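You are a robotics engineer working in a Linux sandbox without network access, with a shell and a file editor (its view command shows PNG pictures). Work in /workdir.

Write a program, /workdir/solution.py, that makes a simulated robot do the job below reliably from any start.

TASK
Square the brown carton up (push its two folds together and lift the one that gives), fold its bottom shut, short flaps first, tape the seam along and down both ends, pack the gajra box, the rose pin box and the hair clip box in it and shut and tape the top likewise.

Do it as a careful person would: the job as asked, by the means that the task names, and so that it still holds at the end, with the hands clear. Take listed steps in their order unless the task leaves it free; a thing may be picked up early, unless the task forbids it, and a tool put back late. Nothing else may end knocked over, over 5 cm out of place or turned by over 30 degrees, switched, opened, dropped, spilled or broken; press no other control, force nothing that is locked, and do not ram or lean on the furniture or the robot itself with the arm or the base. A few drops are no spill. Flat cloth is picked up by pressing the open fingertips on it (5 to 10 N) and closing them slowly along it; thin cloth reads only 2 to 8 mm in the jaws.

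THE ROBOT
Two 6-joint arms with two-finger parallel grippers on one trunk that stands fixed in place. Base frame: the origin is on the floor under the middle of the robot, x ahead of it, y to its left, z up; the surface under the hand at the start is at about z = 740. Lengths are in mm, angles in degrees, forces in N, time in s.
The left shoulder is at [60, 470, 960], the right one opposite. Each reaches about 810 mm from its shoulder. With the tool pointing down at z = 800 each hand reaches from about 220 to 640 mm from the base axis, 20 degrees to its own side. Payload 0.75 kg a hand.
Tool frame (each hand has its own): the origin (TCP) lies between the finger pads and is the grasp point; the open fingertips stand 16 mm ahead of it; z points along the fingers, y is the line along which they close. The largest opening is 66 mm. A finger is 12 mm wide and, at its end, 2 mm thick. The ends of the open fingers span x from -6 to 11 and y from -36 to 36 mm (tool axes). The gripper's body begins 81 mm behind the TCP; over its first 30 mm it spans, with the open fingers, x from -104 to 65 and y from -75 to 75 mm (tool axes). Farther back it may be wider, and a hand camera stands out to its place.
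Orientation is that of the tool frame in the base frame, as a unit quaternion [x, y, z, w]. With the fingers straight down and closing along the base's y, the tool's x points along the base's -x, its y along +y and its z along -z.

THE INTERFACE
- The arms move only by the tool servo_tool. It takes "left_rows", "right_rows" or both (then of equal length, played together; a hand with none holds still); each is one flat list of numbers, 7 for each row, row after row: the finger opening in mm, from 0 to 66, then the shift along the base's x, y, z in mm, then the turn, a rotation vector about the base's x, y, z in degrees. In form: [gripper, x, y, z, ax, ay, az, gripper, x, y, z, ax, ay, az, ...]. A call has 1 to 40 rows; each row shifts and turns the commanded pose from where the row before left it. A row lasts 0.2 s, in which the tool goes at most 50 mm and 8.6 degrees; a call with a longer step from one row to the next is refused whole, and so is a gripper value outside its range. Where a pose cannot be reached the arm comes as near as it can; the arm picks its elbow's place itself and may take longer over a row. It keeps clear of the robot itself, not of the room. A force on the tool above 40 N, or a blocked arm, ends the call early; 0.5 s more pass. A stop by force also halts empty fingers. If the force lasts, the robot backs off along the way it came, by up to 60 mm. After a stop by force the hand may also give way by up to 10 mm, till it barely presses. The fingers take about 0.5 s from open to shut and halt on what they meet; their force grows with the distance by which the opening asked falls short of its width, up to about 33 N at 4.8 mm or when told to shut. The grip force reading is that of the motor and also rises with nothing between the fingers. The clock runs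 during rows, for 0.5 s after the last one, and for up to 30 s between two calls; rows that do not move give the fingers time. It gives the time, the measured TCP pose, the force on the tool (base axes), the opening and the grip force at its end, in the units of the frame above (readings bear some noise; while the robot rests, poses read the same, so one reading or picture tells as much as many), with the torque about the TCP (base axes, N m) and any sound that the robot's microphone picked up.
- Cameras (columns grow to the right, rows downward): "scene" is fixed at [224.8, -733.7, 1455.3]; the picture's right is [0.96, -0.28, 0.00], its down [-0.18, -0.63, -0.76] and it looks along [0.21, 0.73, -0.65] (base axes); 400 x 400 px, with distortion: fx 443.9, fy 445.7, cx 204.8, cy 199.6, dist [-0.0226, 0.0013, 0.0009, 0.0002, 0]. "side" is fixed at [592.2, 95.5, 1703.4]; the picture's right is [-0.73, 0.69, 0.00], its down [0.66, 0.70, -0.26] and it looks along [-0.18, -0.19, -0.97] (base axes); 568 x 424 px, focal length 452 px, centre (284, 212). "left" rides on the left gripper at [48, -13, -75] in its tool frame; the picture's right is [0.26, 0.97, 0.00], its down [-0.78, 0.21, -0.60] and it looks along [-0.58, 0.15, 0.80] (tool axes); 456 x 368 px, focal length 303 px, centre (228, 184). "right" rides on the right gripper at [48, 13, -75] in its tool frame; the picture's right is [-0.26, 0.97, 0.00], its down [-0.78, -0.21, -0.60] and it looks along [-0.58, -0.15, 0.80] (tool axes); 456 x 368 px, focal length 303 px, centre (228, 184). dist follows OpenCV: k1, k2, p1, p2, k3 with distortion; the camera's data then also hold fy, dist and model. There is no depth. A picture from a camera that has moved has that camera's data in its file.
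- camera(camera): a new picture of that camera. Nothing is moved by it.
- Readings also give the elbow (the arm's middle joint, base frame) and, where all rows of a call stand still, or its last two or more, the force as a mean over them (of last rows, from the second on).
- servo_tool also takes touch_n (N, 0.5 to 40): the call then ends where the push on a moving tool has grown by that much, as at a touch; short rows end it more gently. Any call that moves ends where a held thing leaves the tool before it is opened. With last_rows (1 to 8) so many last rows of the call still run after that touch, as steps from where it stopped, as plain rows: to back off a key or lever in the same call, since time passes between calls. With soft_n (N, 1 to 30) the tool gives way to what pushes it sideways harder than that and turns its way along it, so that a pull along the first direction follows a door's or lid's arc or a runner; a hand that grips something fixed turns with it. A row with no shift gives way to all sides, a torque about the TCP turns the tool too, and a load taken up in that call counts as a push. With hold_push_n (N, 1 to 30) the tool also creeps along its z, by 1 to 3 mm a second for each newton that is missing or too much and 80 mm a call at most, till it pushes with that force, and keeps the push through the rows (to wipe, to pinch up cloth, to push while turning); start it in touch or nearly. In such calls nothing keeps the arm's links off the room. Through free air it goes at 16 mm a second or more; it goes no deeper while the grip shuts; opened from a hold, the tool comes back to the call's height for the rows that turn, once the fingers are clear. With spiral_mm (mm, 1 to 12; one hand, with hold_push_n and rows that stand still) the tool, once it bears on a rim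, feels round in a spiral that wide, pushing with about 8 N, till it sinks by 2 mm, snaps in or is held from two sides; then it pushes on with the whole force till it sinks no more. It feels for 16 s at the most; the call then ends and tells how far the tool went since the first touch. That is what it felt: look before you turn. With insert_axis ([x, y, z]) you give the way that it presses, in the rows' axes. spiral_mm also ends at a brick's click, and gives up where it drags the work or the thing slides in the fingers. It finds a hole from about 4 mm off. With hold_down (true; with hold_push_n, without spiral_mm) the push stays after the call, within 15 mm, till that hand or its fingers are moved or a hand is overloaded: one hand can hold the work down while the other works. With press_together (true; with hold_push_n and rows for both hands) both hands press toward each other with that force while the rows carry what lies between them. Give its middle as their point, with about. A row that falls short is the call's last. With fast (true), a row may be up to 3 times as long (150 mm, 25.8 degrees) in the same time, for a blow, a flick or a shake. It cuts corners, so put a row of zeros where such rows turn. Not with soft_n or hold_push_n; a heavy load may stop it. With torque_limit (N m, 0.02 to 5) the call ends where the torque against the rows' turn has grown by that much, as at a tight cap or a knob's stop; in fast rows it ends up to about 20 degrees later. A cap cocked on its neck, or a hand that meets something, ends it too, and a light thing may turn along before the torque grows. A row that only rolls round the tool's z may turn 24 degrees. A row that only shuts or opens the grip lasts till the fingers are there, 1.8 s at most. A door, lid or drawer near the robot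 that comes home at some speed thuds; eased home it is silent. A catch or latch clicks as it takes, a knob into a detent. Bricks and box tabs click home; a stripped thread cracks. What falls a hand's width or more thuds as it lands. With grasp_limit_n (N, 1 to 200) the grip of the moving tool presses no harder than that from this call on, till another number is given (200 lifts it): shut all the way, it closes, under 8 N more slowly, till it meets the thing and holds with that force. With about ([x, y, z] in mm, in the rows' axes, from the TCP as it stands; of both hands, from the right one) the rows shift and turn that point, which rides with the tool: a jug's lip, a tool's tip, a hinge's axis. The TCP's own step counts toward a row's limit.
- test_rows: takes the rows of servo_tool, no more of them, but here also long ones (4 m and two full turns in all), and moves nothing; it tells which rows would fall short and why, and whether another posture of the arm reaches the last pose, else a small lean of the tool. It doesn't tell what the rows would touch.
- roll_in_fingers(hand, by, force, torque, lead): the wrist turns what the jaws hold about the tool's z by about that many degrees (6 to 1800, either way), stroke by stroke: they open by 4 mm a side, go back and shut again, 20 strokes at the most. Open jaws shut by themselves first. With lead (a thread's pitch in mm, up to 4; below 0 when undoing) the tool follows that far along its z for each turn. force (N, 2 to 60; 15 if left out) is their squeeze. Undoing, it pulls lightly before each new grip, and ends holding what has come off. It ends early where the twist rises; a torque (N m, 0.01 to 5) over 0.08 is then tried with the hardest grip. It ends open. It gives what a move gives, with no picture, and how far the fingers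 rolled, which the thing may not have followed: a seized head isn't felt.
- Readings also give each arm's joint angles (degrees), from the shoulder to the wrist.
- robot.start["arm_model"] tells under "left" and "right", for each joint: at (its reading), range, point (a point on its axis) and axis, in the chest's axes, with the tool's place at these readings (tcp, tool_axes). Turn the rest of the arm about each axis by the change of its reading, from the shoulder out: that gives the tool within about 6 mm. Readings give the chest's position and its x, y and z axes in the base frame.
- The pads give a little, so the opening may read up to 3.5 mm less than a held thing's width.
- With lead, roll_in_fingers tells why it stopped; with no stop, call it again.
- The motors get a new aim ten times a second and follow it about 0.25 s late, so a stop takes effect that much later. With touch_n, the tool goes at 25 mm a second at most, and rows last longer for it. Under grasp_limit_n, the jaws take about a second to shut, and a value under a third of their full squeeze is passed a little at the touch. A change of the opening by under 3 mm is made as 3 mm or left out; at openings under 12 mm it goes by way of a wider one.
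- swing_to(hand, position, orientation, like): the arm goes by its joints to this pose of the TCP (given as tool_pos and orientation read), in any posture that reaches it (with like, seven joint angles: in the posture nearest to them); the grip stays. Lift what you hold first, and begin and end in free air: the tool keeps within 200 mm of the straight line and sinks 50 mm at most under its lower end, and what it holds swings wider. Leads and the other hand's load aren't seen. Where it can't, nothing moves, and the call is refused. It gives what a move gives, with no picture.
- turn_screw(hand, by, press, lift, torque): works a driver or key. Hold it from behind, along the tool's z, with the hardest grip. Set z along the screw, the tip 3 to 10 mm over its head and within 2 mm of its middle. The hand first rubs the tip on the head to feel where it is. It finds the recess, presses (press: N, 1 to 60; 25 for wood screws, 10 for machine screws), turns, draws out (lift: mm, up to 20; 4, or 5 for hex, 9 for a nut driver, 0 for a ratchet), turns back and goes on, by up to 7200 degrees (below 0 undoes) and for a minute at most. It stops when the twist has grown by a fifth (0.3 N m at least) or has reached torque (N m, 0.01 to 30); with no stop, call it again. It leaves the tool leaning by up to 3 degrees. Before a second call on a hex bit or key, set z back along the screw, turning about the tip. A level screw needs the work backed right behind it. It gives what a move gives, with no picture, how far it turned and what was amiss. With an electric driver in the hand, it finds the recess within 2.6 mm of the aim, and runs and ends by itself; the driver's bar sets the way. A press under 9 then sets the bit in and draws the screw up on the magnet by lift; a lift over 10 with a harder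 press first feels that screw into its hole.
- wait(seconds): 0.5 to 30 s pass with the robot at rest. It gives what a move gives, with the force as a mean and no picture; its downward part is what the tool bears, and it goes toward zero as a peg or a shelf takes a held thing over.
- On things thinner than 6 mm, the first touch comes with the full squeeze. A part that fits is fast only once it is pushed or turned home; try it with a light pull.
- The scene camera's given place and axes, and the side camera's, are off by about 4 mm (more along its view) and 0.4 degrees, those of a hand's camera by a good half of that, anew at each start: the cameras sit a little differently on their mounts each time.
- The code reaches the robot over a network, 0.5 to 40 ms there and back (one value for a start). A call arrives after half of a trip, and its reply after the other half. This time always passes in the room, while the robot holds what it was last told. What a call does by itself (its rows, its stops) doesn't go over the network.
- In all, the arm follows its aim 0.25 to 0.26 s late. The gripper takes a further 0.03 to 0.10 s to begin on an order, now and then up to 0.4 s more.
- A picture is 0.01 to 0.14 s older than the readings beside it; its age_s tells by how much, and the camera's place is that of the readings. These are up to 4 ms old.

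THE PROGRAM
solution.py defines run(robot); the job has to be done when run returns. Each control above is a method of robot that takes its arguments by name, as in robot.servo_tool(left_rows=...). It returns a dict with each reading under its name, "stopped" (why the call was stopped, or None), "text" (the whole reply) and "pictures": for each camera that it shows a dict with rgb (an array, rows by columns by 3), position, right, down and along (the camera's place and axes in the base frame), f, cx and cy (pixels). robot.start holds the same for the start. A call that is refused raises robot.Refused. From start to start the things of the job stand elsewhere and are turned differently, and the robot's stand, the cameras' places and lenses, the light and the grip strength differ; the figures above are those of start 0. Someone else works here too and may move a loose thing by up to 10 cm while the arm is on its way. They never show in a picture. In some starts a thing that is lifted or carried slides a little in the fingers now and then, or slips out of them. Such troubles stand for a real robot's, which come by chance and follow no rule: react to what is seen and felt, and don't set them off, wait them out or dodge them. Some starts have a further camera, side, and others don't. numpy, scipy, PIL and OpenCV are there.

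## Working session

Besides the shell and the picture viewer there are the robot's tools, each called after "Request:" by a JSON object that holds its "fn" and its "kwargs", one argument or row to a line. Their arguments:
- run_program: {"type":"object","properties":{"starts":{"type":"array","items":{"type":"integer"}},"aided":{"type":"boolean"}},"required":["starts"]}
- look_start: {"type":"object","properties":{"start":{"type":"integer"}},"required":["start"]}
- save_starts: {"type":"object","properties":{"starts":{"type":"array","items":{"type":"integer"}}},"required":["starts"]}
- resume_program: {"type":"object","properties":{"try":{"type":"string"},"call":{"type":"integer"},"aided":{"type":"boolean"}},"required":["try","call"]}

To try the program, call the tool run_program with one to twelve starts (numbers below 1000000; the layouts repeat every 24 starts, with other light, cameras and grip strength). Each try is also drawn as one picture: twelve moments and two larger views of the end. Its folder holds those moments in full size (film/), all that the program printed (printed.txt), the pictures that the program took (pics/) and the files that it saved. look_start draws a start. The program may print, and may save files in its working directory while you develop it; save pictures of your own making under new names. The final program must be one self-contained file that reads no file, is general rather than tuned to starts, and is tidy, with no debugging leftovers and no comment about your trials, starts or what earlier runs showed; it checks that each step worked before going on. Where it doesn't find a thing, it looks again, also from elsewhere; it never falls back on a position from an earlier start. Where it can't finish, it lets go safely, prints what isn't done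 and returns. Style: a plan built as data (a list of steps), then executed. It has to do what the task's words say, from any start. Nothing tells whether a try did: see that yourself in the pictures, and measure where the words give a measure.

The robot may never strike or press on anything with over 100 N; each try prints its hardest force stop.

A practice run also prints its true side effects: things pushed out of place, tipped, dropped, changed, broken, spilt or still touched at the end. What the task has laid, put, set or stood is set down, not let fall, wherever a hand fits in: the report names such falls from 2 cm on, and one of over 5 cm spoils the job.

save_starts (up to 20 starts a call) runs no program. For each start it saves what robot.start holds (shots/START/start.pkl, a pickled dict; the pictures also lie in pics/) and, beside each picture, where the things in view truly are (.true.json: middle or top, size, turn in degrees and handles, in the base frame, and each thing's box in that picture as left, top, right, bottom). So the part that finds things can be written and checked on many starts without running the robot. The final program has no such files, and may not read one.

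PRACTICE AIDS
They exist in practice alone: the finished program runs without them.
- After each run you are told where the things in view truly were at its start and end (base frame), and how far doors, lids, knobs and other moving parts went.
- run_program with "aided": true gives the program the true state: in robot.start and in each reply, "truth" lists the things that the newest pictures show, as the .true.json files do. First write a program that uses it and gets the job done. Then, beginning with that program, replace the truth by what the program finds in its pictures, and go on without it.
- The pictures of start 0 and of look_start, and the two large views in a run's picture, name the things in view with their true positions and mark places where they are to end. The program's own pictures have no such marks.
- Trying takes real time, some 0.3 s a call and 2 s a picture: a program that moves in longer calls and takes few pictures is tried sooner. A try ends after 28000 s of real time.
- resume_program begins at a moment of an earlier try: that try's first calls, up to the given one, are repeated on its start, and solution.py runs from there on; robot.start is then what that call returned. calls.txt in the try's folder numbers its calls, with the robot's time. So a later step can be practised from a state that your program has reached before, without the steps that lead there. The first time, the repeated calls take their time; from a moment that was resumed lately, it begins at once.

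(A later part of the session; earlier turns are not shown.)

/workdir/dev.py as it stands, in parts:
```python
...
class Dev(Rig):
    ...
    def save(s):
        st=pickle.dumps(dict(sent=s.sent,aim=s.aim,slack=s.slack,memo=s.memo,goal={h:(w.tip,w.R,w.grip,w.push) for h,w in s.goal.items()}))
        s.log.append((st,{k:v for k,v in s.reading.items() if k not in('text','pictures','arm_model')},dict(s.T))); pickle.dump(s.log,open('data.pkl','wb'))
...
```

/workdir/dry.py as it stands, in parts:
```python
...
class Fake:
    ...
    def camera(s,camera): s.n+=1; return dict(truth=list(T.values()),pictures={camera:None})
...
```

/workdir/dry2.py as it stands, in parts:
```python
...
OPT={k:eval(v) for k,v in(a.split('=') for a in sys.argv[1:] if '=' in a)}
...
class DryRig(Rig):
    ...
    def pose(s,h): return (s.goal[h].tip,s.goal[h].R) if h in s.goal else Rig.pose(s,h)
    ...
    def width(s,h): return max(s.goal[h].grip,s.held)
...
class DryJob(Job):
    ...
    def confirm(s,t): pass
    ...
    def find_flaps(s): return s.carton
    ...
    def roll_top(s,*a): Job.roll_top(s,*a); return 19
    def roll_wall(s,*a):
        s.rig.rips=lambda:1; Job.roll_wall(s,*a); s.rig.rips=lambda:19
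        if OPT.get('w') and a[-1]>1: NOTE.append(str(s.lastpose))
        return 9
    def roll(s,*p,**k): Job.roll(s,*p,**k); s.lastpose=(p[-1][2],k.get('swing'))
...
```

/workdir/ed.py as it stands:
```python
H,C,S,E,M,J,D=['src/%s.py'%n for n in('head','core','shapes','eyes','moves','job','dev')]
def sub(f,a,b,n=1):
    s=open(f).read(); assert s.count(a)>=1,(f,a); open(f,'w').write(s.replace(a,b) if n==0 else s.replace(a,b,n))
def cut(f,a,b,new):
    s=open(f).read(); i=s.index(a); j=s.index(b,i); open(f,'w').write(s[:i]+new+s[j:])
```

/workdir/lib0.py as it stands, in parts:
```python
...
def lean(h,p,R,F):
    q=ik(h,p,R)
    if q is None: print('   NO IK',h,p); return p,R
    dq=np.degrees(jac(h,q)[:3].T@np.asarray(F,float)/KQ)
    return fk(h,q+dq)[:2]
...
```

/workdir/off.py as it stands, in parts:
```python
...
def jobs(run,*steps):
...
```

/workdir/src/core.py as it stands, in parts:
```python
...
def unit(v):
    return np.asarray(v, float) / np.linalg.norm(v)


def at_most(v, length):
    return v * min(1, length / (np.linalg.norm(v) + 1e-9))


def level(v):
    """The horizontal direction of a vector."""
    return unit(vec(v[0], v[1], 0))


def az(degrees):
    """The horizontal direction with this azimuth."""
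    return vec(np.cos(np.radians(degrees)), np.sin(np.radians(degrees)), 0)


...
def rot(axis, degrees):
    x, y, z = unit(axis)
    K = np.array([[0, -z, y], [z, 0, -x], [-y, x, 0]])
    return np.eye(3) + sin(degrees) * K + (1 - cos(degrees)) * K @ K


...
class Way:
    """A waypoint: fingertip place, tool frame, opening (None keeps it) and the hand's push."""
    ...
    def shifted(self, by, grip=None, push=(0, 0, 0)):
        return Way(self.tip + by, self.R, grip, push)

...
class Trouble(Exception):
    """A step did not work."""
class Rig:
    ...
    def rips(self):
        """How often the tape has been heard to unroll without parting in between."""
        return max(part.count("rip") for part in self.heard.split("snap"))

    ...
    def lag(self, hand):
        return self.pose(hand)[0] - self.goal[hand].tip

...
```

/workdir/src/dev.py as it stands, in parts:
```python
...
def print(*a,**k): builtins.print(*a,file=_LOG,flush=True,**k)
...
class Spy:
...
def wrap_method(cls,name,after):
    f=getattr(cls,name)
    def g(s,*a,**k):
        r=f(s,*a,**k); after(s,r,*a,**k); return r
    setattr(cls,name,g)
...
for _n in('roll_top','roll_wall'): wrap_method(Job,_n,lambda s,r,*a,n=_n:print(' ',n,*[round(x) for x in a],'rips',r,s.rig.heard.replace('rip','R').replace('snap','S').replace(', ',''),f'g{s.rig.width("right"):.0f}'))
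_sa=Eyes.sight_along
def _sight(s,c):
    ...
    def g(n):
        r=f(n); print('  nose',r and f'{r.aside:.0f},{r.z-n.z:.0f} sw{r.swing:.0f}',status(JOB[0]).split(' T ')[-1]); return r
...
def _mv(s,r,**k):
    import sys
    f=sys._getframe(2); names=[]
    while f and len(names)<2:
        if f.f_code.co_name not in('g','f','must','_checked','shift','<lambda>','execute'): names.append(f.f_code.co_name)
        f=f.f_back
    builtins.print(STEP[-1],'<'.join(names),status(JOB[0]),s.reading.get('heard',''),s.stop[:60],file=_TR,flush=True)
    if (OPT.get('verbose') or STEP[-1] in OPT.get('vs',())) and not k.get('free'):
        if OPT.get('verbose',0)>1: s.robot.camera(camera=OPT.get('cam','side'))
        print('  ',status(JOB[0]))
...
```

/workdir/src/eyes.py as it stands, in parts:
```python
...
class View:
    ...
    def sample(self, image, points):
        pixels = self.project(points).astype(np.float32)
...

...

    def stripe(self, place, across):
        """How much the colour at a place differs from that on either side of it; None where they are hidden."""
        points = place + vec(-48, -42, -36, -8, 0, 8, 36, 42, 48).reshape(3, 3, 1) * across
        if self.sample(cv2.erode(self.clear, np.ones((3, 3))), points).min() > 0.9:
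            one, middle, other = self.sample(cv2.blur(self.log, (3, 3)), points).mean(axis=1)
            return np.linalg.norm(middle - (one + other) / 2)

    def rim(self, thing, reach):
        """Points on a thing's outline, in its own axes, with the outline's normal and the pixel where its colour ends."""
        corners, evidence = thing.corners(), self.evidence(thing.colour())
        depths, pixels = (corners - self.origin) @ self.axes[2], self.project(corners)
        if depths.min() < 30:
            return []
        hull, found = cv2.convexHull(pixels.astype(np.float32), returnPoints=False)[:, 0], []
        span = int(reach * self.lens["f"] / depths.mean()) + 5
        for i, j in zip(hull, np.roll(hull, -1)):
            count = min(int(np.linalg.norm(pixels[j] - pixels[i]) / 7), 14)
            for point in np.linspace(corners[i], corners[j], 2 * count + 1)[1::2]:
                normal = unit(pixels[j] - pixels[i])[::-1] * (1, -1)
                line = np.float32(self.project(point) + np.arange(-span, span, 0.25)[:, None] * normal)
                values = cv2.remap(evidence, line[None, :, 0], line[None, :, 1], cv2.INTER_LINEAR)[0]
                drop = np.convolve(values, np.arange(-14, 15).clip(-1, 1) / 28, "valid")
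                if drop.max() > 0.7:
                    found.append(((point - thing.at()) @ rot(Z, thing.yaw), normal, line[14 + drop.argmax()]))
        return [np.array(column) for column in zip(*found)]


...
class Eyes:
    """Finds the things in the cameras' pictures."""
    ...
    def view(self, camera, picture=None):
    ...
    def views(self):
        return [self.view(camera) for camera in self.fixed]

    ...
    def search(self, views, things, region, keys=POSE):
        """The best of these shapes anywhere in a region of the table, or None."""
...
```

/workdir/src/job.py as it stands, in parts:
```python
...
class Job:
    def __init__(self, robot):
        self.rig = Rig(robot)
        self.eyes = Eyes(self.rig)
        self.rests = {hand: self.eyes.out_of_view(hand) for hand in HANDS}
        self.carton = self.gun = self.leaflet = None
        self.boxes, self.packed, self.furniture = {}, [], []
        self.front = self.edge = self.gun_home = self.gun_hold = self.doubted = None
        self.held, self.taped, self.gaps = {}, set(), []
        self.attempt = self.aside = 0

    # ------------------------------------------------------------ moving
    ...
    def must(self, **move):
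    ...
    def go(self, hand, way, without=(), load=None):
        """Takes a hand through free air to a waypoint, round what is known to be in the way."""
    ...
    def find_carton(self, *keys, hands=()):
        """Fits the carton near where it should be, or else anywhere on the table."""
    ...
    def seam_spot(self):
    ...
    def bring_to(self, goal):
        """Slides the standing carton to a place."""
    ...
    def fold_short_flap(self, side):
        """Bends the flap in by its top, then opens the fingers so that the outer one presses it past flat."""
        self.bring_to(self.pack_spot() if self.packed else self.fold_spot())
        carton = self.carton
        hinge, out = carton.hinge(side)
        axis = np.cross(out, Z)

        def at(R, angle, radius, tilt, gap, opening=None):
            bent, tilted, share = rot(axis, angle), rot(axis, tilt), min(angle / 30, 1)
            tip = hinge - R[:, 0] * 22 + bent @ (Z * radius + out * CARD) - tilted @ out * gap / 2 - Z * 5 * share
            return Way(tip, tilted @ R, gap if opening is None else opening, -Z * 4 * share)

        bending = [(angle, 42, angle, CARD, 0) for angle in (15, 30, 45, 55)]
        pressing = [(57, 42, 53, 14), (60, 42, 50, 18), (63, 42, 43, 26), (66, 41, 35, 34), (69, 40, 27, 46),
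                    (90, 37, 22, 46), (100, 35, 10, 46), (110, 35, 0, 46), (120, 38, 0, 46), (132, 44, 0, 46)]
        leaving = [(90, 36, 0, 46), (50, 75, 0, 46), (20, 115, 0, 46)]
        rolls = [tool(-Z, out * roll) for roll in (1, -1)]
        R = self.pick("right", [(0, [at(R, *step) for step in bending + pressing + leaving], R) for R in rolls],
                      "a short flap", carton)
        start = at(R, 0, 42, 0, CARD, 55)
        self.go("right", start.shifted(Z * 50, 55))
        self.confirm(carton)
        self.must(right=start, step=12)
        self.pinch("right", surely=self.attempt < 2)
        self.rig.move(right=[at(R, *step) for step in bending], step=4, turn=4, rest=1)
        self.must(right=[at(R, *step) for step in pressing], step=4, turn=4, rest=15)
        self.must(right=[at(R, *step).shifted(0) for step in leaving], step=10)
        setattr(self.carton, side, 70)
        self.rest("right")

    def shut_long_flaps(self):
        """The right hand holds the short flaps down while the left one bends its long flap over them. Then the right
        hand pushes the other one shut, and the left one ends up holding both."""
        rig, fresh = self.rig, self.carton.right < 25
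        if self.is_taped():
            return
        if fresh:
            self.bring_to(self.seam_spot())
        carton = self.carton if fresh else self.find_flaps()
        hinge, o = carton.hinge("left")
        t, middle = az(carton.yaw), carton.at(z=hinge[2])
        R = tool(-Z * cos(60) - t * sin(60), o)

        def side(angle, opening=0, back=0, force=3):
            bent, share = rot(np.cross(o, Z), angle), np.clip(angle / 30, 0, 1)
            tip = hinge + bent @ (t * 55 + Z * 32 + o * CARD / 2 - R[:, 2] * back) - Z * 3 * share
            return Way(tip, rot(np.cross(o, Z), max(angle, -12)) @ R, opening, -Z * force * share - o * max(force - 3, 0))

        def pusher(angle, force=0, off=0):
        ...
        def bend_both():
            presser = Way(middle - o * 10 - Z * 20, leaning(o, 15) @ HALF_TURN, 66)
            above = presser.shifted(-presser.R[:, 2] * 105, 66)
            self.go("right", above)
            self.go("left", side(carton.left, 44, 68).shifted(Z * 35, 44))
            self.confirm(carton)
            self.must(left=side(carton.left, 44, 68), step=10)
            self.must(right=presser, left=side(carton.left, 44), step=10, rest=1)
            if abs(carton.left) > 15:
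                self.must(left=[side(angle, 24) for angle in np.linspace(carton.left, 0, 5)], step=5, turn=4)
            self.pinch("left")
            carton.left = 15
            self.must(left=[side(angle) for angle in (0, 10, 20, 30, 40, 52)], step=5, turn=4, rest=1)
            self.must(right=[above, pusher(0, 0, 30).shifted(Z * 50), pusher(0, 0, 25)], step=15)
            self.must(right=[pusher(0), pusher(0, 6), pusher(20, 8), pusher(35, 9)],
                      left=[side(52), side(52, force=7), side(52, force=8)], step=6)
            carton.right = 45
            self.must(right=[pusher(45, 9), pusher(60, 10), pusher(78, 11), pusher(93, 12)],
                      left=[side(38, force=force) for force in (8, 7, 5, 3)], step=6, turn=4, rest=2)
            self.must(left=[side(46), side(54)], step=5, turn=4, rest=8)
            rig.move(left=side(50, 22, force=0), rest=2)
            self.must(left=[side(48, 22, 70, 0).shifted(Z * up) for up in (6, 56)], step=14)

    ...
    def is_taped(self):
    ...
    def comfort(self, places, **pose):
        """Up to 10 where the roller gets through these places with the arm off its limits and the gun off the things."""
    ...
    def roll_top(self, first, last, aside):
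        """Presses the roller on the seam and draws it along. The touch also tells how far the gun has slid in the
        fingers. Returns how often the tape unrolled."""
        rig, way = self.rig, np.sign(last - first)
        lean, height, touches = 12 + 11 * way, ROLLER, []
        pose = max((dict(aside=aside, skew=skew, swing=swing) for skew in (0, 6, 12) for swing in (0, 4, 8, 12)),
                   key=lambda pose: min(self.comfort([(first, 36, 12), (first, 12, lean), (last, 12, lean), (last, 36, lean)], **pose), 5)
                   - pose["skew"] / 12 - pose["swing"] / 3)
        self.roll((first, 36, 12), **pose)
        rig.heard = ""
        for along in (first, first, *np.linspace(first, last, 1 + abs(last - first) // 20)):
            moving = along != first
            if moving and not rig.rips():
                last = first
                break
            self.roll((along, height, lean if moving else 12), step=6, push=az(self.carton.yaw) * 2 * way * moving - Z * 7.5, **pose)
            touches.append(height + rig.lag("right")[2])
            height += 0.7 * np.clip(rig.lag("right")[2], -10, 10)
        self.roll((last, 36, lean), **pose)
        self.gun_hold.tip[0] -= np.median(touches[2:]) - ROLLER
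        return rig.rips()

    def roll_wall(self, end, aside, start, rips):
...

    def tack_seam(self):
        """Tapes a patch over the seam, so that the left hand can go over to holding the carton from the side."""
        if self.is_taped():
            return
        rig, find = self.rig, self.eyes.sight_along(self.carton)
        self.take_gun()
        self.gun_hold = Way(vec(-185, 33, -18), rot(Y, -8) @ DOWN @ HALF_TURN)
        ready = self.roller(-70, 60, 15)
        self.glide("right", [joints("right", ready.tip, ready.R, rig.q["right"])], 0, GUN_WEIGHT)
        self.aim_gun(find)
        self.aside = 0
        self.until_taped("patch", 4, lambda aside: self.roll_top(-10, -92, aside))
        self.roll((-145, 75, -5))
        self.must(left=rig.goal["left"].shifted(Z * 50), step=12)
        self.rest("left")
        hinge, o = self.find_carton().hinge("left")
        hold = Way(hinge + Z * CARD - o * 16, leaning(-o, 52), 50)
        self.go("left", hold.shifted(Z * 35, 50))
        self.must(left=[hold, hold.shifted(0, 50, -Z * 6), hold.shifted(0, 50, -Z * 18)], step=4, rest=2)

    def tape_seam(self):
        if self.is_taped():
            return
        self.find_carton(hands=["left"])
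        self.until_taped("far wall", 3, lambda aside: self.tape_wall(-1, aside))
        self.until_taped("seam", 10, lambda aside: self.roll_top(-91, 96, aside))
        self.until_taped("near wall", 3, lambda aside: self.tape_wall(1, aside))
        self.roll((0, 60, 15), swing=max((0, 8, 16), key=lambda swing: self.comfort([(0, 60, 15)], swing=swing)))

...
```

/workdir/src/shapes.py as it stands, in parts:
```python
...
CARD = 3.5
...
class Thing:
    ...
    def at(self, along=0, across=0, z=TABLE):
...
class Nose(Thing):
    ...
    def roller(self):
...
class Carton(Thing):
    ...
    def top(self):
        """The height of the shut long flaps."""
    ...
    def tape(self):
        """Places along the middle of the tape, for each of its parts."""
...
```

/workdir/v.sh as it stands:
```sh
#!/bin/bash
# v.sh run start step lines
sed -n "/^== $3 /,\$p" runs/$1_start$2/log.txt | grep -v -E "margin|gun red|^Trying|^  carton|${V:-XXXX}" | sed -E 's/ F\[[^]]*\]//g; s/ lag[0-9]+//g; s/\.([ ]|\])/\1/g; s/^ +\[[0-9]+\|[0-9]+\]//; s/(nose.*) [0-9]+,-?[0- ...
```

View /workdir/m.png

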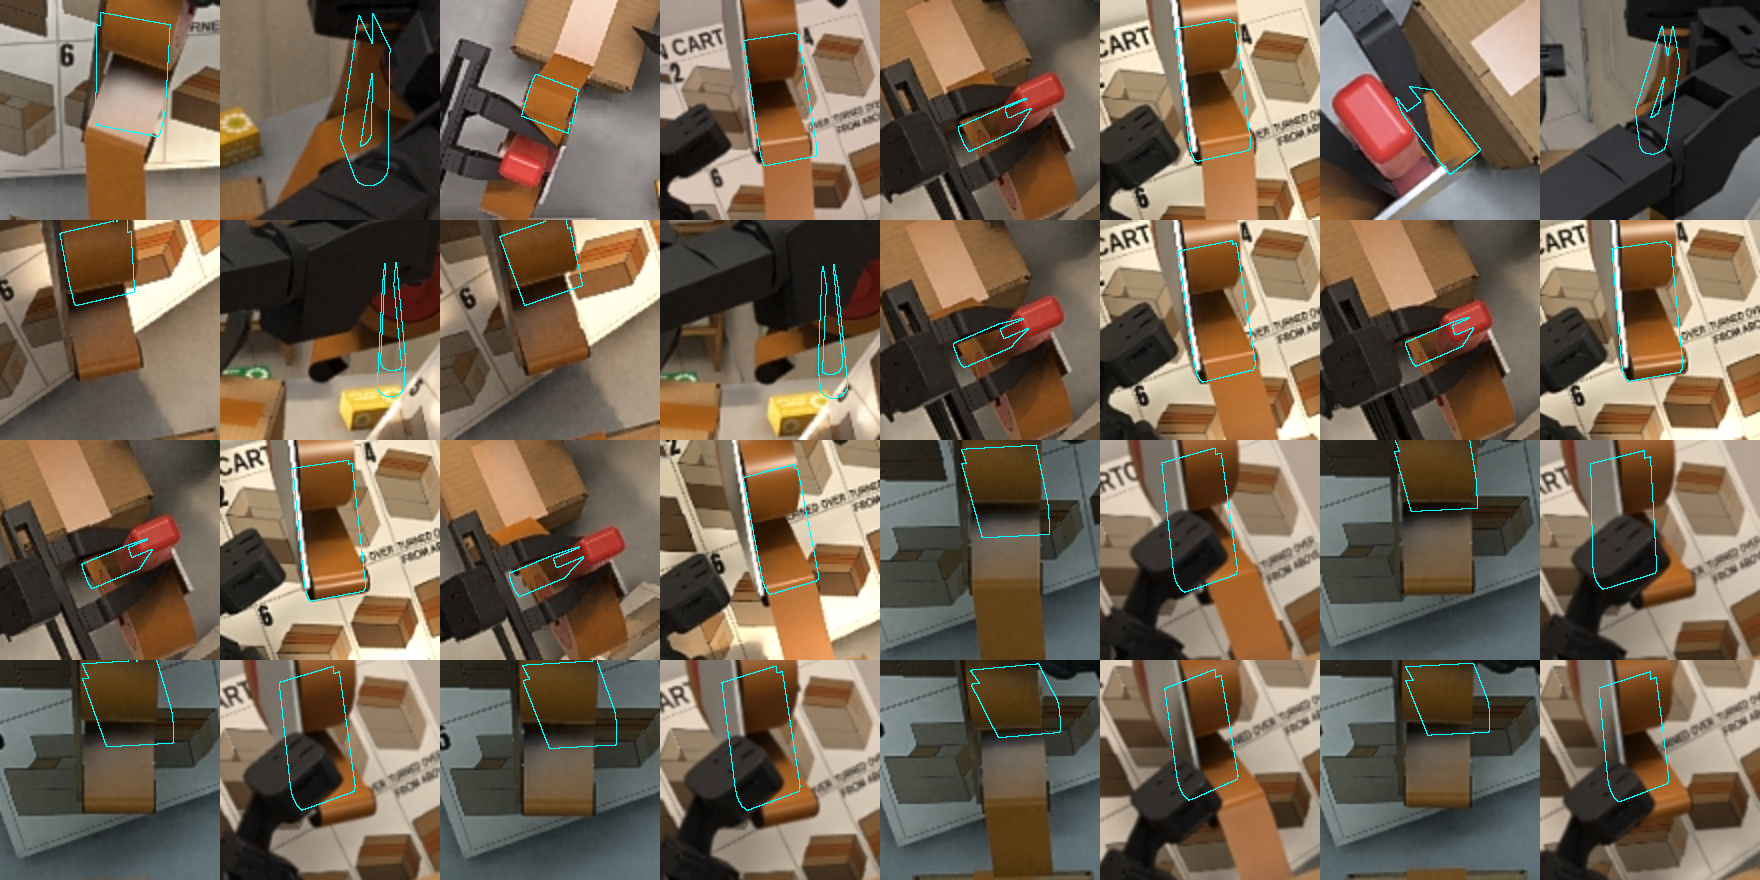

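```bash
cd /workdir && cp bak/s124/*.py src/
cat > t53.py <<'E'
import re,sys,glob
# lateral s / pivot rel[1] / pry width at first and last contact of each stroke
for d in sorted(glob.glob(f'runs/{sys.argv[1]}_*')):
    if sys.argv[2:] and d.split('start')[1] not in sys.argv[2:]: continue
    out=[];cur=[];kind=None;step=None
    def flush():
        if cur: a,b=cur[0],cur[-1]; out.append(f"{kind}[s{a[0]:.0f}>{b[0]:.0f} p{a[1]:.0f}>{b[1]:.0f} g{a[2]:.1f}+{b[2]-a[2]:.1f} {''.join(c[3] for c in cur)}]")
        cur.clear()
    for l in open(d+'/trace.txt'):
        w=l.split()
        m=re.search(r'R\[.*? g([\d.]+).*roller\[(.*?)\] lean.*rel\[(.*?)\] in\[.*?\](.*)',l)
        if w[0]!=step and w[0] in('12','30'): flush(); out.append(f"\n{d.split('start')[1]}/{w[0]}")
        step=w[0]
        if not m or w[0] not in('12','13','30','31'): continue
        a,s,h=[float(x) for x in m[2].split()]
        k=('near' if a>0 else 'far') if w[1].startswith('press') else 'top' if w[1].endswith('_top') and h<16 else None
        if k!=kind: flush(); kind=k
        if k: cur.append((s,float(m[3].split()[1]),float(m[1]),''.join(x[0].upper() for x in re.findall('rip|snap',m[4]))))
    flush(); print(' '.join(out)[1:900])
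E
python3 t53.py 124; ./v.sh 124 62 8 22 | cut -c1-250
```

```text
40/12 top[s-3>-10 p6>6 g19.4+0.0 RRRRRR] far[s-5>-17 p6>7 g19.4+0.0 RRR] far[s-8>-11 p6>6 g19.4+0.0 R] top[s-14>-22 p7>3 g19.4+9.7 R] top[s9>-30 p4>6 g18.9+0.0 RS]
49/12 top[s-2>-10 p3>5 g21.7+0.0 RRRRR] far[s-3>-5 p5>5 g21.7+0.0 RRR] far[s-4>-8 p5>6 g21.7+0.2 R] top[s-12>-13 p7>7 g21.7+0.0 RRRRRRRRRR] near[s-14>-21 p7>11 g21.7+3.3 ] near[s1>-10 p10>11 g24.9+0.0 RRR]
51/12 top[s-5>-8 p-7>-4 g21.8+0.0 RRRRR] far[s-8>-5 p-4>-4 g21.8+0.3 RRR] far[s-5>-5 p-4>-4 g22.1+0.0 R] top[s-7>-13 p-4>-4 g21.8+0.0 RRRRRRRRRR] near[s-15>-14 p-5>-4 g21.8+0.5 RRR]
53/12 top[s-2>-8 p-7>-7 g22.0+1.2 RRRRR] far[s13>6 p-13>-10 g22.0+1.8 RRR] far[s11>6 p-11>-9 g23.8+0.0 R] top[s3>1 p-8>-8 g22.0+0.0 RRRRRRRRRR] near[s1>-12 p-8>-5 g22.0+1.8 RRR]
55/12 top[s-5>-9 p-6>-5 g21.9+0.9 RRRRR] far[s8>9 p-9>-9 g21.8+1.0 RRR] far[s6>6 p-8>-9 g22.8+0.0 R] top[s0>-4 p-7>-7 g21.8+0.0 RRRRRRRRRR] near[s-7>-22 p-7>1 g21.8+2.9 RR] near[s-21>-39 p0>4 g24.7+-1.4 ] near[s-33>-43 p4>8 g22.3+2.4 ] near[s-25>-32 p9>9 g24.7+0.0 ] near[s-25>-30 p8>8 g24.7+0.0 ] near[s-23>-30 p8>8 g24.7+0.0 ] near[s-49>-55 p8>8 g24.7+0.0 ] near[s-49>-53 p9>8 g24.7+0.0 ] near[s-46>-53 p8>8 g24.7+0.0 ] 
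55/12 near[s-8>-3 p-13>-11 g21.9+1.4 R] near[s-18>-20 p-9>-8 g22.4+-0.1 ] near[s-18>-19 p-9>-6 g22.3+-0.4 ] near[s-13>-14 p-6>-4 g21.9+1.6 R] near[s-20>-23 p-4>-4 g22.8+0.0 ] near[s-15>-66 p-5>11 g22.1+-0.2 ] near[s-91>-94 p12>12 g21.9+0.0 ] near[s-89>-94 p11>12 g21.9+0.0 ] near[s-92>-98 p12>12 g21.9+0.0 ]

== 8 fold_short_flap near [296|112] T 372,-164,150 sh88 f0,0,-0,-0
== 9 fold_short_flap far [323|124] T 364,-148,153 sh89 f76,0,-0,-0
== 10 fetch_gun  [350|136] T 334,-144,158 sh87 f76,0,46,-0
== 11 shut_long_flaps  [350|136] T 334,-144,158 sh87 f76,0,46,-0
   STOPPED stopped in row 11 (right hand): the force on the tool passed its limit at 40 N (the readings are from after th
!! TROUBLE ['shut_long_flaps:1660', 'bend_both:1653', 'must:1067']
 L[325 57 932] e[0 0 0] g19.5 R[373 -63 964] e[0 0 0] g66.0 T 398,11,190 sh92 f83,2,47,6
== 10 fetch_gun  [428|169] T 399,-2,185 sh90 f76,1,46,1
== 11 shut_long_flaps  [428|169] T 399,-2,185 sh90 f76,1,46,1
!! TROUBLE ['shut_long_flaps:1674']
 L[321 -10 888] e[-2 8 -17] g65.7 T 386,-46,185 sh88 f116,-1,35,1
!! FAILED RuntimeError('a long flap is still open') ['run:2341', 'execute:2155', 'f:2334']
[455|183] L[321 -10 888] e[-2 8 -17] g65.7 T 386,-46,185 sh88 f116,-1,35,1
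real 498s
```

```bash
cd /workdir && grep -E "^(8|9) fold" runs/124_start62/trace.txt | cut -c1-200; echo; grep -E "^9 fold" runs/123_start62/trace.txt | cut -c1-200; echo; for r in 117 122 123 124; do for d in runs/${r}_start*; do echo -n "${d##*start}: "; grep -E "^== (10|27) " $d/log.txt | awk '!s[$2]++' | sed -E 's/.* T [^ ]+ sh[0-9]+ f([-0-9]+),[-0-9]+,([-0-9]+),.*/\1,\2/' | tr '\n' ' '; echo -n "| "; done; echo; done; grep -E "^11 " runs/124_start62/trace.txt | grep -v glide | cut -c1-220 | head -24
```

```text
8 fold_short_flap<run [301|118] R[291 -96 938] e[-2 1 -2] F[0 1 1] g54.9 T 372,-164,150 sh88 f0,0,-0,-0  
8 fold_short_flap<run [307|120] R[324 -112 919] e[0 1 1] F[-3 -1 7] g2.5 T 379,-159,153 sh89 f55,0,-0,-0  
8 fold_short_flap<run [316|122] R[347 -128 863] e[2 -2 -3] F[1 0 4] g45.6 T 373,-156,153 sh89 f133,0,-0,-0  
8 fold_short_flap<run [320|123] R[350 -128 1001] e[3 -2 -3] F[0 -1 -1] g45.9 lag28 T 364,-148,153 sh89 f76,0,-0,-0  
9 fold_short_flap<run [328|130] R[459 -178 929] e[-4 0 -11] F[4 2 0] g54.9 T 364,-148,153 sh89 f76,0,-0,-0  
9 fold_short_flap<run [334|132] R[428 -166 916] e[-2 -2 -3] F[1 1 6] g2.5 T 350,-151,157 sh89 f83,0,54,-0  
9 fold_short_flap<run [343|134] R[430 -155 900] e[22 -1 34] F[3 -1 31] g47.4 lag40 T 365,-148,156 sh87 f76,0,84,-0 tilt8  
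9 fold_short_flap<run [347|135] R[405 -153 1005] e[-2 0 1] F[-2 -2 -2] g46.5 T 334,-144,158 sh87 f76,0,46,-0  

9 fold_short_flap<run [331|130] R[458 -178 931] e[-4 0 -9] F[3 1 1] g55 T 364,-146,153 sh88 f78,0,-0,-0  
9 fold_short_flap<run [336|132] R[429 -165 917] e[-2 -2 -2] F[0 0 6] g2 T 352,-149,156 sh88 f82,0,53,-0  
9 fold_short_flap<run [345|134] R[407 -155 864] e[-1 -3 -2] F[0 1 4] g46 T 366,-154,155 sh87 f77,0,133,-0  
9 fold_short_flap<run [349|135] R[406 -152 1005] e[-1 -1 1] F[-3 -1 -1] g46 T 377,-158,154 sh87 f77,0,76,-0  

30: 73,77 73,74 | 31: 76,77 71,72 | 34: 78,80 74,74 | 35: 78,79 73,74 | 36: 79,80 | 37: 76,75 73,74 | 38: 78,76 72,72 | 39: 78,80 73,74 | 40: 75,74 | 41: 78,77 73,74 | 42: 77,76 | 43: 74,77 75,74 | 
30: 78,75 73,74 | 35: 76,79 73,74 | 36: 79,80 75,74 | 40: 78,77 75,74 | 42: 77,79 73,74 | 44: 76,77 75,75 | 45: 76,78 75,74 | 46: 78,77 75,74 | 47: 79,79 75,74 | 48: 76,80 76,75 | 49: 77,76 74,74 | 50: 78,80 76,74 | 
51: 78,78 74,70 | 52: 74,76 72,72 | 53: 77,77 76,75 | 54: 78,74 73,74 | 55: 79,79 72,74 | 56: 79,76 | 57: 76,78 75,74 | 58: 80,79 73,74 | 59: 78,77 75,75 | 60: 77,78 75,75 | 61: 78,79 75,74 | 62: 77,76 73,74 | 
40: 76,76 | 49: 78,78 | 51: 79,79 | 53: 81,77 | 55: 79,79 | 62: 76,46 | 
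11 hold_right_flap<bring_to [360|142] R[303 -215 924] e[-1 0 0] F[0 0 1] g45.0 T 334,-144,158 sh87 f76,0,46,-0  
11 grip<pinch [361|143] R[302 -216 922] e[-2 -1 -2] F[0 0 1] g2.5 T 334,-146,157 sh87 f76,0,46,-0  
11 carry<bring_to [366|144] R[329 -97 923] e[-1 -3 0] F[0 0 1] g2.5 T 353,-24,162 sh87 f76,-0,46,-0  
11 release<carry [368|145] R[328 -98 920] e[-2 -4 -2] F[0 -1 0] g45.0 T 353,-24,162 sh87 f76,-0,46,-0  
11 back_off<carry [370|146] R[330 -95 1026] e[0 -1 3] F[-1 -1 -2] g45.0 T 353,-24,162 sh87 f76,-0,46,-0  
11 bend_both<shut_long_flaps [390|154] L[266 77 969] e[0 0 2] F[1 0 1] g44.0 R[340 -63 982] e[1 1 -1] F[-1 -3 0] g66.0 T 353,-24,162 sh87 f76,-0,46,-0  
11 bend_both<shut_long_flaps [393|155] L[322 55 936] e[0 -3 2] F[-1 3 0] g44.0 R[347 -37 884] e[-1 2 3] F[0 -2 3] g66.0 T 366,-23,165 sh88 f108,-0,46,-0  
11 grip<pinch [394|156] L[323 56 936] e[2 -3 2] F[0 2 0] g2.8 R[347 -36 884] e[-1 2 3] F[0 -1 3] g66.0 T 364,-26,162 sh90 f108,2,46,0  
11 bend_both<shut_long_flaps [398|157] L[305 22 937] e[-7 -12 18] F[-2 3 14] g23.9 R[349 -38 883] e[0 1 1] F[1 -1 1] g66.0 T 365,-44,177 sh93 f108,1,46,7  
11 bend_both<shut_long_flaps [402|158] L[305 22 937] e[-8 -12 17] F[-2 2 11] g23.9 R[320 -122 964] e[-1 4 13] F[-3 -3 15] g66.0 T 365,-44,177 sh93 f108,1,47,7  
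11 bend_both<shut_long_flaps [405|159] L[308 30 935] e[-5 -3 15] F[-2 13 20] g26.4 R[359 -85 963] e[20 -10 17] F[-8 -22 16] g66.0 lag37 T 382,-12,192 sh93 f108,1,47,7  
11 bend_both<shut_long_flaps [408|160] L[325 57 932] e[0 0 0] F[1 3 1] g19.5 R[373 -63 964] e[0 0 0] F[0 -3 3] g66.0 T 398,11,190 sh92 f83,2,47,6  stopped in row 11 (right hand): the force on the tool passed
11 release<withdraw [409|162] L[326 57 932] e[0 0 0] F[0 4 2] g18.9 R[373 -63 964] e[0 0 0] F[0 -2 2] g66.0 T 399,11,190 sh92 f83,2,47,6  
11 withdraw<let_go [411|163] L[327 54 935] e[2 -4 3] F[2 0 4] g13.9 R[351 -107 1054] e[-1 1 -1] F[-1 0 -1] g66.0 lag27 T 397,1,184 sh92 f83,2,47,6  
11 release<withdraw [419|165] L[327 52 937] e[2 -5 5] F[0 -1 0] g38.8 T 399,-2,185 sh90 f76,1,46,1  
11 withdraw<let_go [421|166] L[245 43 988] e[-7 -9 -5] F[0 -1 -2] g38.8 T 399,-2,185 sh90 f76,1,46,1  
11 release<withdraw [427|168] T 399,-2,185 sh90 f76,1,46,1  
11 release<withdraw [428|169] T 399,-2,185 sh90 f76,1,46,1  
11 shut_long_flaps<run [438|173] R[403 -42 891] e[-2 -11 -15] F[-2 -2 9] g66.0 T 415,-24,185 sh88 f104,-1,46,1 tilt8  
11 shut_long_flaps<run [444|175] L[315 30 962] e[-5 -2 -2] F[-1 0 0] g65.7 R[403 -42 891] e[-2 -11 -15] F[-2 -2 9] g66.0 T 415,-24,185 sh88 f104,-1,46,1 tilt8  
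11 shut_long_flaps<run [448|176] L[324 -10 902] e[1 8 -4] F[0 5 18] g65.7 R[404 -43 890] e[-1 -11 -16] F[1 -1 13] g66.0 T 417,-36,186 sh87 f101,2,46,1  
11 shut_long_flaps<run [451|177] L[321 -10 888] e[-2 8 -17] F[0 0 10] g65.7 R[414 -157 994] e[0 -1 -2] F[3 2 -1] g66.0 T 386,-46,185 sh88 f116,-1,35,1  
```

```bash
cd /workdir && cat > e69.py <<'E'
from ed import *
# short flap: verify, and retry from half folded
sub(J,'''        bending = [(angle, 42, angle, CARD, 0) for angle in (15, 30, 45, 55)]
''','''        now = getattr(carton, side)
        bending = [(angle, 42, angle, CARD, 0) for angle in (15, 30, 45, 55) if angle > now]
''')
sub(J,'''        start = at(R, 0, 42, 0, CARD, 55)
        self.go("right", start.shifted(Z * 50, 55))
        self.confirm(carton)
        self.must(right=start, step=12)
''','''        self.go("right", at(R, now, 92, now, CARD, 55).shifted(0, 55))
        self.confirm(carton)
        self.must(right=at(R, now, 42, now, CARD, 55).shifted(0, 55), step=12)
''')
sub(J,'''        self.must(right=[at(R, *step) for step in pressing], step=4, turn=4, rest=15)
''','''        setattr(self.carton, side, 35)
        self.must(right=[at(R, *step) for step in pressing], step=4, turn=4, rest=15)
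        if self.rig.lag("right")[2] > 14:
            raise Trouble("the flap has jammed")
''')
sub(J,'''        rig, fresh = self.rig, self.carton.right < 25
        if self.is_taped():
            return
        if fresh:
            self.bring_to(self.seam_spot())
        carton = self.carton if fresh else self.find_flaps()
''','''        if self.is_taped():
            return
        fresh = self.carton.right < 25 or (self.find_flaps().right < 25 and not self.taped)
        if fresh:
            self.bring_to(self.seam_spot())
        rig, carton = self.rig, self.carton
''')
sub(J,'''            self.must(right=[above, pusher(0, 0, 30)''','''            if rig.width("left") > 18:
                raise Trouble("the long flap has jammed")
            self.must(right=[above, pusher(0, 0, 30)''')
# tape
sub(J,'''            height += 0.7 * np.clip(rig.lag("right")[2], -10, 10)
''','''            height += 0.7 * np.clip(rig.lag("right")[2], -10, 10)
            if rig.width("right") > self.gun_hold.grip + 4.5:
                self.roll((first, height, lean), (first, 36, lean), **pose)
                raise Trouble("the gun has caught on the carton")
''')
cut(J,'    def roll_wall(','    def tack_seam(','''    def roll_wall(self, end, aside, start, rips=3):
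        """Presses the roller on a short wall, so far below its edge, and draws it down until the tape has unrolled so
        often. The gun gives way by prying the fingers open, which a twist of the hand makes up for.
        Returns whether the tape did unroll."""
        rig, out, offset = self.rig, az(self.carton.yaw) * end, np.zeros(3)
        poses = product((54, 60, 66, 72), (0, -6, 6, -12, 12)) if end > 0 else product((-12, -20, -28, -36), (9,))
        lean, swing = max(poses, key=lambda pose: abs(pose[0]) / 6 - abs(pose[1]) / 8 + self.comfort(
            [(end * 136, 36, pose[0]), (end * 136, -48, pose[0]), (end * 110, -48, pose[0])], swing=pose[1]))

        def press(along, height, force):
            way = self.roller(end * along, height, lean, aside, swing=swing, push=-out * force)
            twist = np.interp(rig.width("right") - self.gun_hold.grip, (0, 1, 2, 7), (0, 5, 9, 20)) + 0.6 * force
            self.must(right=Way(way.tip + offset, rot(np.cross(Z, out), twist) @ way.R, 0, way.push), step=6, turn=3, rest=1)
            miss = rig.pose("right")[0] - way.tip
            offset[:] = at_most(offset - 0.7 * (miss - out * (miss @ out)), 12)
            if miss @ out < -20:
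                raise Trouble("the roller has missed the wall")

        self.roll((end * 136, 36, lean), (end * 136, start, lean), aside=aside, swing=swing)
        press(124, start, 0)
        rig.heard, height, force = "", start, 0
        while rig.rips() < rips and height > start - 44 and force < (10 if rig.rips() else 7):
            force += 0.3 if rig.rips() else max(0.5, 0.3 * (6 - force))
            height -= 6 if rig.rips() else 1
            press(116, height, force)
        self.roll((end * 136, height, lean), (end * 136, 36, lean), step=8, aside=aside, swing=swing)
        return rig.rips() >= rips

    def until_taped(self, part, stroke):
        """Repeats a stroke until it works, more to one side or the other, and on a wall from higher or lower."""
        for aside, start in ((0, -7), (-12, -10), (12, -7), (-6, 1), (-27, -7), (27, -7))[:4 if "wall" in part else 6]:
            if part not in self.taped and stroke(self.aside + aside, start):
                self.aside, self.taped = self.aside + aside, self.taped | {part}
        if part not in self.taped:
            raise Trouble(f"the tape does not stick to the {part}")

''')
sub(J,'''        self.aside = 0
        self.until_taped("patch", 4, lambda aside: self.roll_top(-10, -92, aside))''','''        self.aside = -6
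        self.until_taped("patch", lambda aside, _: self.roll_top(-10, -90, aside) >= 4)''')
cut(J,'        self.until_taped("far wall"','        self.roll((0, 60, 15)','''        self.until_taped("far wall", lambda aside, start: self.roll_wall(-1, aside + 5, start)
                         and self.roll_wall(-1, aside + 5, start, rips=1))
        self.until_taped("seam", lambda aside, _: self.roll_top(-84, 96, aside) >= 9)
        self.until_taped("near wall", lambda aside, start: self.roll_wall(1, aside - 5, start))
''')
sub(D,'''_sa=Eyes.sight_along''','''def _pic(s,r,*p,**k):
    if OPT.get('wp') and len(p)==2 and p[0][:2]==(136,36): [s.rig.robot.camera(camera=c) for c in s.eyes.fixed]
wrap_method(Job,'roll',_pic)
_sa=Eyes.sight_along''')
E
python3 e69.py; grep -h "bend_both" runs/12[234]_start*/trace.txt | awk '{print}' | grep -oE "L\[[^R]* g[0-9.]+" | grep -oE "g[0-9]+" | sort | uniq -c | sort -k2.2n | awk '{printf "%s:%s ",$2,$1}'; echo; grep -hE "^(8|9|25|26) fold" runs/12[234]_start*/trace.txt | grep -E "f(1[0-9][0-9],|[0-9]+,-?[0-9]+,1[0-9][0-9])" | grep -oE " e\[[^]]*\]" | awk '{print $NF}' | sort -n | uniq -c | awk '{printf "%s:%s ",$2,$1}'; echo; cat dry2.py | head -60 | cut -c1-220
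```

```text
g19:1 g26:1 g21:6 g43:10 g3:23 g23:28 g22:72 g44:96 g2:237 
-4]:7 -3]:17 -2]:20 -1]:20 0]:12 1]:7 2]:4 3]:2 4]:2 7]:2 
#!/usr/bin/env python3
"""dry2.py [layouts...] [last=N]: kinematic dry run of the plan with perfect vision"""
import sys,pickle,glob,time,traceback,lay
exec(''.join(open(f'src/{f}.py').read() for f in('head','core','shapes','eyes','moves','job','main')).replace('rest=3) > 4:','rest=3) > -99:'))
np.set_printoptions(precision=0,suppress=True,linewidth=200)
TAB={0:(208,224,602,-186),1:(250,175,652,-228),2:(255,270,637,-227),3:(208,224,602,-180),4:(208,220,566,-183),5:(255,118,651,-280),6:(252,271,642,-135),7:(255,272,619,-130),8:(208,224,596,-180),9:(250,224,622,-145),10:(2
OPT={k:eval(v) for k,v in(a.split('=') for a in sys.argv[1:] if '=' in a)}
NOTE=[]; V=OPT.get('v',0)
class Bot:
    def __init__(s,d): s.start=pickle.load(open(f'shots/{d}/start.pkl','rb'))
class DryRig(Rig):
    held=3.5
    def pose(s,h): return (s.goal[h].tip,s.goal[h].R) if h in s.goal else Rig.pose(s,h)
    def angles(s,h): return s.q[h] if h in s.q else Rig.angles(s,h)
    def width(s,h): return max(s.goal[h].grip,s.held)
    def force(s,h): return -s.goal[h].push
    def move(s,step=30,turn=6,rest=0,free=False,options=None,**paths):
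        for h,ws in paths.items():
            ws=ws if isinstance(ws,list) else [ws]; m=margin(h,[s.goal[h]]+ws,s.q[h]); q0=s.q[h]
            for w in s.subdivide({h:ws},step,turn): s.command(h,w[h]); last=w[h]
            s.goal[h]=last
            if not free: s.lastmove=last.tip
            fr=[f for f in traceback.extract_stack() if f.name not in('must','move','go','glide','rest','shift','grip','pinch','release','back_off','roll')][-1]
            if m<OPT.get('m',0): NOTE.append(f'{fr.name}:{h[0]}{"~" if free else ""}{m:.0f}'+(f' {q0}->{s.q[h]}' if V else ''))
            c=clearance(ws,JOB.obstacles(JOB.carton,*JOB.boxes.values(),JOB.gun)[1:],66)
            if c<0: NOTE.append(f'{fr.name}:{h[0]} hits {c:.0f}')
        return True
    def swing(s,h,q,push=0): s.q[h]=q; s.goal[h]=Way(*chain(h,q)[:2],s.goal[h].grip)
_route=route
def route(hand,first,last,blocks,opening,load=None):
    st=_route(hand,first,last,blocks,opening,load); c=clearance([Way(*chain(hand,q)[:2]) for q in joint_path(hand,st)],blocks,opening,load)
    if c<0: NOTE.append(f'{[f for f in traceback.extract_stack() if f.name not in("route","go","rest")][-1].name}:{hand[0]} route {c:.0f}')
    return st
class DryJob(Job):
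    def find_box(s,n,*a): s.rig.held=BOXES[n][1]; return s.boxes[n]
    def find_gun(s,*a): s.rig.held=21; return s.gun
    def pinch(s,h,surely=1): s.rig.held=3.5; Job.pinch(s,h)
    def confirm(s,t): pass
    def look_at_wall(s,side,turn):
        for t in (turn,-50 if side=='far' else 50):
            r=Job.look_at_wall(s,side,t)
            if not r or V: NOTE.append(f"{side} {s.rig.q['right'] if r else None} {(s.rig.goal['right'].R@SIGHT['right']*100)}")
        return []
    def find_flaps(s): return s.carton
    def take_box(s,h,n,c): s.rig.held=BOXES[n][1]; return Job.take_box(s,h,n,c)
    def find_carton(s,*k,**ch):
        if s.carton.stance=='lying' and s.carton.shear==55: s.carton.shear=OPT.get('sh',48)
        return s.carton
    def roll_top(s,*a): Job.roll_top(s,*a); return 19
    def roll_wall(s,*a):
        s.rig.rips=lambda:1; Job.roll_wall(s,*a); s.rig.rips=lambda:19
        if OPT.get('w') and a[-1]>1: NOTE.append(str(s.lastpose))
        return 9
    def roll(s,*p,**k): Job.roll(s,*p,**k); s.lastpose=(p[-1][2],k.get('swing'))
    def calibrate(s):
        near = sorted(s.boxes.values(), key=lambda box: box.x)[:2]
        targets = {"left": (near[0].at() + near[1].at() + s.carton.at(-120)) / 3, "right": s.carton.at(-30)}
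        for h in HANDS: s.look_round(h,targets[h])
    def pull_closer(s,b):
        Job.pull_closer(s,b); NOTE.append('pull'); b.x,b.y,_=s.rig.lastmove
```

```bash
cd /workdir && python3 - <<'E'
from ed import *
sub(J,'if rig.width("right") > self.gun_hold.grip + 4.5:','if rig.width("right") > self.gun_hold.grip + 4.5 or height < -7:')
sub('dry2.py','''def roll_wall(s,*a):
        s.rig.rips=lambda:1; Job.roll_wall(s,*a);''','''def roll_wall(s,*a,**k):
        s.rig.rips=lambda:1; Job.roll_wall(s,*a,**k);''')
sub('dry2.py',"and a[-1]>1","and not k")
E
cat t47.py; grep -n -A12 "def tape" src/shapes.py; OMP_NUM_THREADS=1 ./dry2.py 0 1 7 w=1 2>&1 | cut -c1-600; OMP_NUM_THREADS=1 python3 t47.py 124 | tail
```

```text
exec(open('off.py').read())
# unrolled end walls from the right hand's pictures
rows=[]; S=1.0
for tag,job,feed in jobs(sys.argv[1],15,33):
    ks=[k for k,x in enumerate(feed.SH) if k>=feed.i and x[0]<=feed.end and x[1]=='right']; ims=[]
    for k,end in zip(ks[:2],(-1,1)):
        feed.i=k; feed.camera('right'); feed.i=k
        job.rig.q={h:job.rig.read_joints(h) if hasattr(job.rig,'read_joints') else job.rig.q[h] for h in HANDS}
        v=job.eyes.view('right'); c=true_carton(job.carton)
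        a=np.arange(-50,50,S); d=np.arange(-20,80,S)
        g=np.array([[c.at(end*(103.5+min(dd,0)),aa,c.top()-max(dd,0)) for aa in a] for dd in d])
        im=v.sample(v.lens['rgb'],g).astype(float); im=np.clip(im*150/np.median(im[25:,:,0]),0,255).astype(np.uint8)
        for m in range(20,100,10): im[m,:4]=255
        ims.append(im)
    if len(ims)<2: continue
    im=np.hstack(ims+[ims[0][:,:6]*0]); im=np.vstack([im[:12]*0,im]); cv2.putText(im,tag[4:],(2,10),0,.4,(255,255,255)); rows.append(im)
L=rows; L+=[L[0]*0]*(-len(L)%8)
Image.fromarray(np.vstack([np.hstack(L[i:i+8]) for i in range(0,len(L),8)])).save('m.png')
169:    def tape(self):
170-        """Places along the middle of the tape, for each of its parts."""
171-        places = {"seam": [self.at(along, 0, self.top()) for along in range(-90, 91, 20)]}
172-        for side, end in zip(SHORT, (1, -1)):
173-            places[side + " wall"] = [self.at(end * (LENGTH / 2 + CARD), 0, self.top() - down) for down in (11, 30, 50)]
174-        return places
175-
176-    def faces(self):
177-        k, faces = self.frame()[3], []
178-        for side in SIDES:
179-            (upper, out), lower = self.hinge(side), self.hinge(side, -1)[0]
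180-            along = np.cross(k, out) * (WIDTH if side in SHORT else LENGTH) / 2
181-            faces.append(quad((upper + lower) / 2 + out * CARD, along * 1.03, (upper - lower) / 2))
L1 (13s) 13 (-36, 9), (72, 0) | 31 (-36, 9), (54, -12)
L0 (15s) 3 pull | 13 (-36, 9), (72, 6) | 31 (-20, 9), (54, -12)
L7 (12s) 13 (-36, 9), (72, 6) | 31 (-20, 9), (54, -12)
```

View /workdir/m.png

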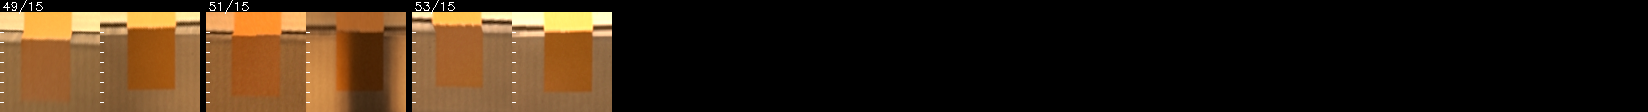

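```bash
cd /workdir && cat > e70.py <<'E'
from ed import *
cut(E,'    def stripe(','    def rim(','''    def stripe(self, place, across):
        """How clearly the colour changes at both edges of a tape that lies about at a place; None if it is hidden."""
        points = place + np.arange(-39, 40)[None, :, None] * across
        if self.sample(cv2.erode(self.clear, np.ones((3, 3))), points).min() > 0.9:
            colours = self.sample(cv2.blur(self.log, (3, 3)), points)
            colours = cv2.blur(colours - 0.9 * colours.mean(axis=2, keepdims=True), (5, 1))[0, 2:-2]
            steps = colours[10:] - colours[:-10]
            one, other = steps[:-48], -steps[48:]
            return np.max(np.linalg.norm(one + other, axis=1) - np.linalg.norm(one - other, axis=1)) / 2

''')
E
python3 e70.py; cat > t54.py <<'E'
exec(open('off.py').read())
# stripe values per cell, drawn on unrolled walls; prints the seam's
rows=[]; ALL=[]
for run in sys.argv[1:]:
 for tag,job,feed in jobs(run,15,33):
    ks=[k for k,x in enumerate(feed.SH) if k>=feed.i and x[0]<=feed.end]; rk=[k for k in ks if feed.SH[k][1]=='right']
    if len(rk)<2: continue
    c=job.find_carton(); views=job.eyes.views()
    for k in rk[:2]: feed.i=k; views.append(job.eyes.view('right'))
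    def vals(p): return [v.stripe(p,az(c.yaw+90)) if p[2]==c.top() or unit(v.origin-p)@level(p-c.at())>.25 else None for v in views]
    T={k:[vals(p) for p in ps] for k,ps in c.tape().items()}; best=lambda s:int(100*max([x for x in s if x is not None],default=-.99)); ims=[]
    for v,end,part in zip(views[-2:],(-1,1),('far wall','near wall')):
        a=np.arange(-50,50); d=np.arange(-10,70)
        g=np.array([[c.at(end*(103.5+min(dd,0)),aa,c.top()-max(dd,0)) for aa in a] for dd in d])
        im=v.sample(v.lens['rgb'],g).astype(float); im=np.clip(im*150/np.median(im[25:,:,0]),0,255).astype(np.uint8)
        for j,s in enumerate(T[part]): cv2.putText(im,str(best(s)),(0,25+20*j),0,.4,(255,255,255))
        ims.append(im)
    im=np.hstack(ims+[ims[0][:,:6]*0]); im=np.vstack([im[:12]*0,im]); cv2.putText(im,tag[4:]+f"  seam {min(map(best,T['seam']))}",(2,10),0,.4,(255,255,255)); rows.append(im)
L=rows; L+=[L[0]*0]*(-len(L)%8)
Image.fromarray(np.vstack([np.hstack(L[i:i+8]) for i in range(0,len(L),8)])).save('m.png')
E
OMP_NUM_THREADS=1 python3 t54.py 123 124 | tail
```

```text
(no output)
```

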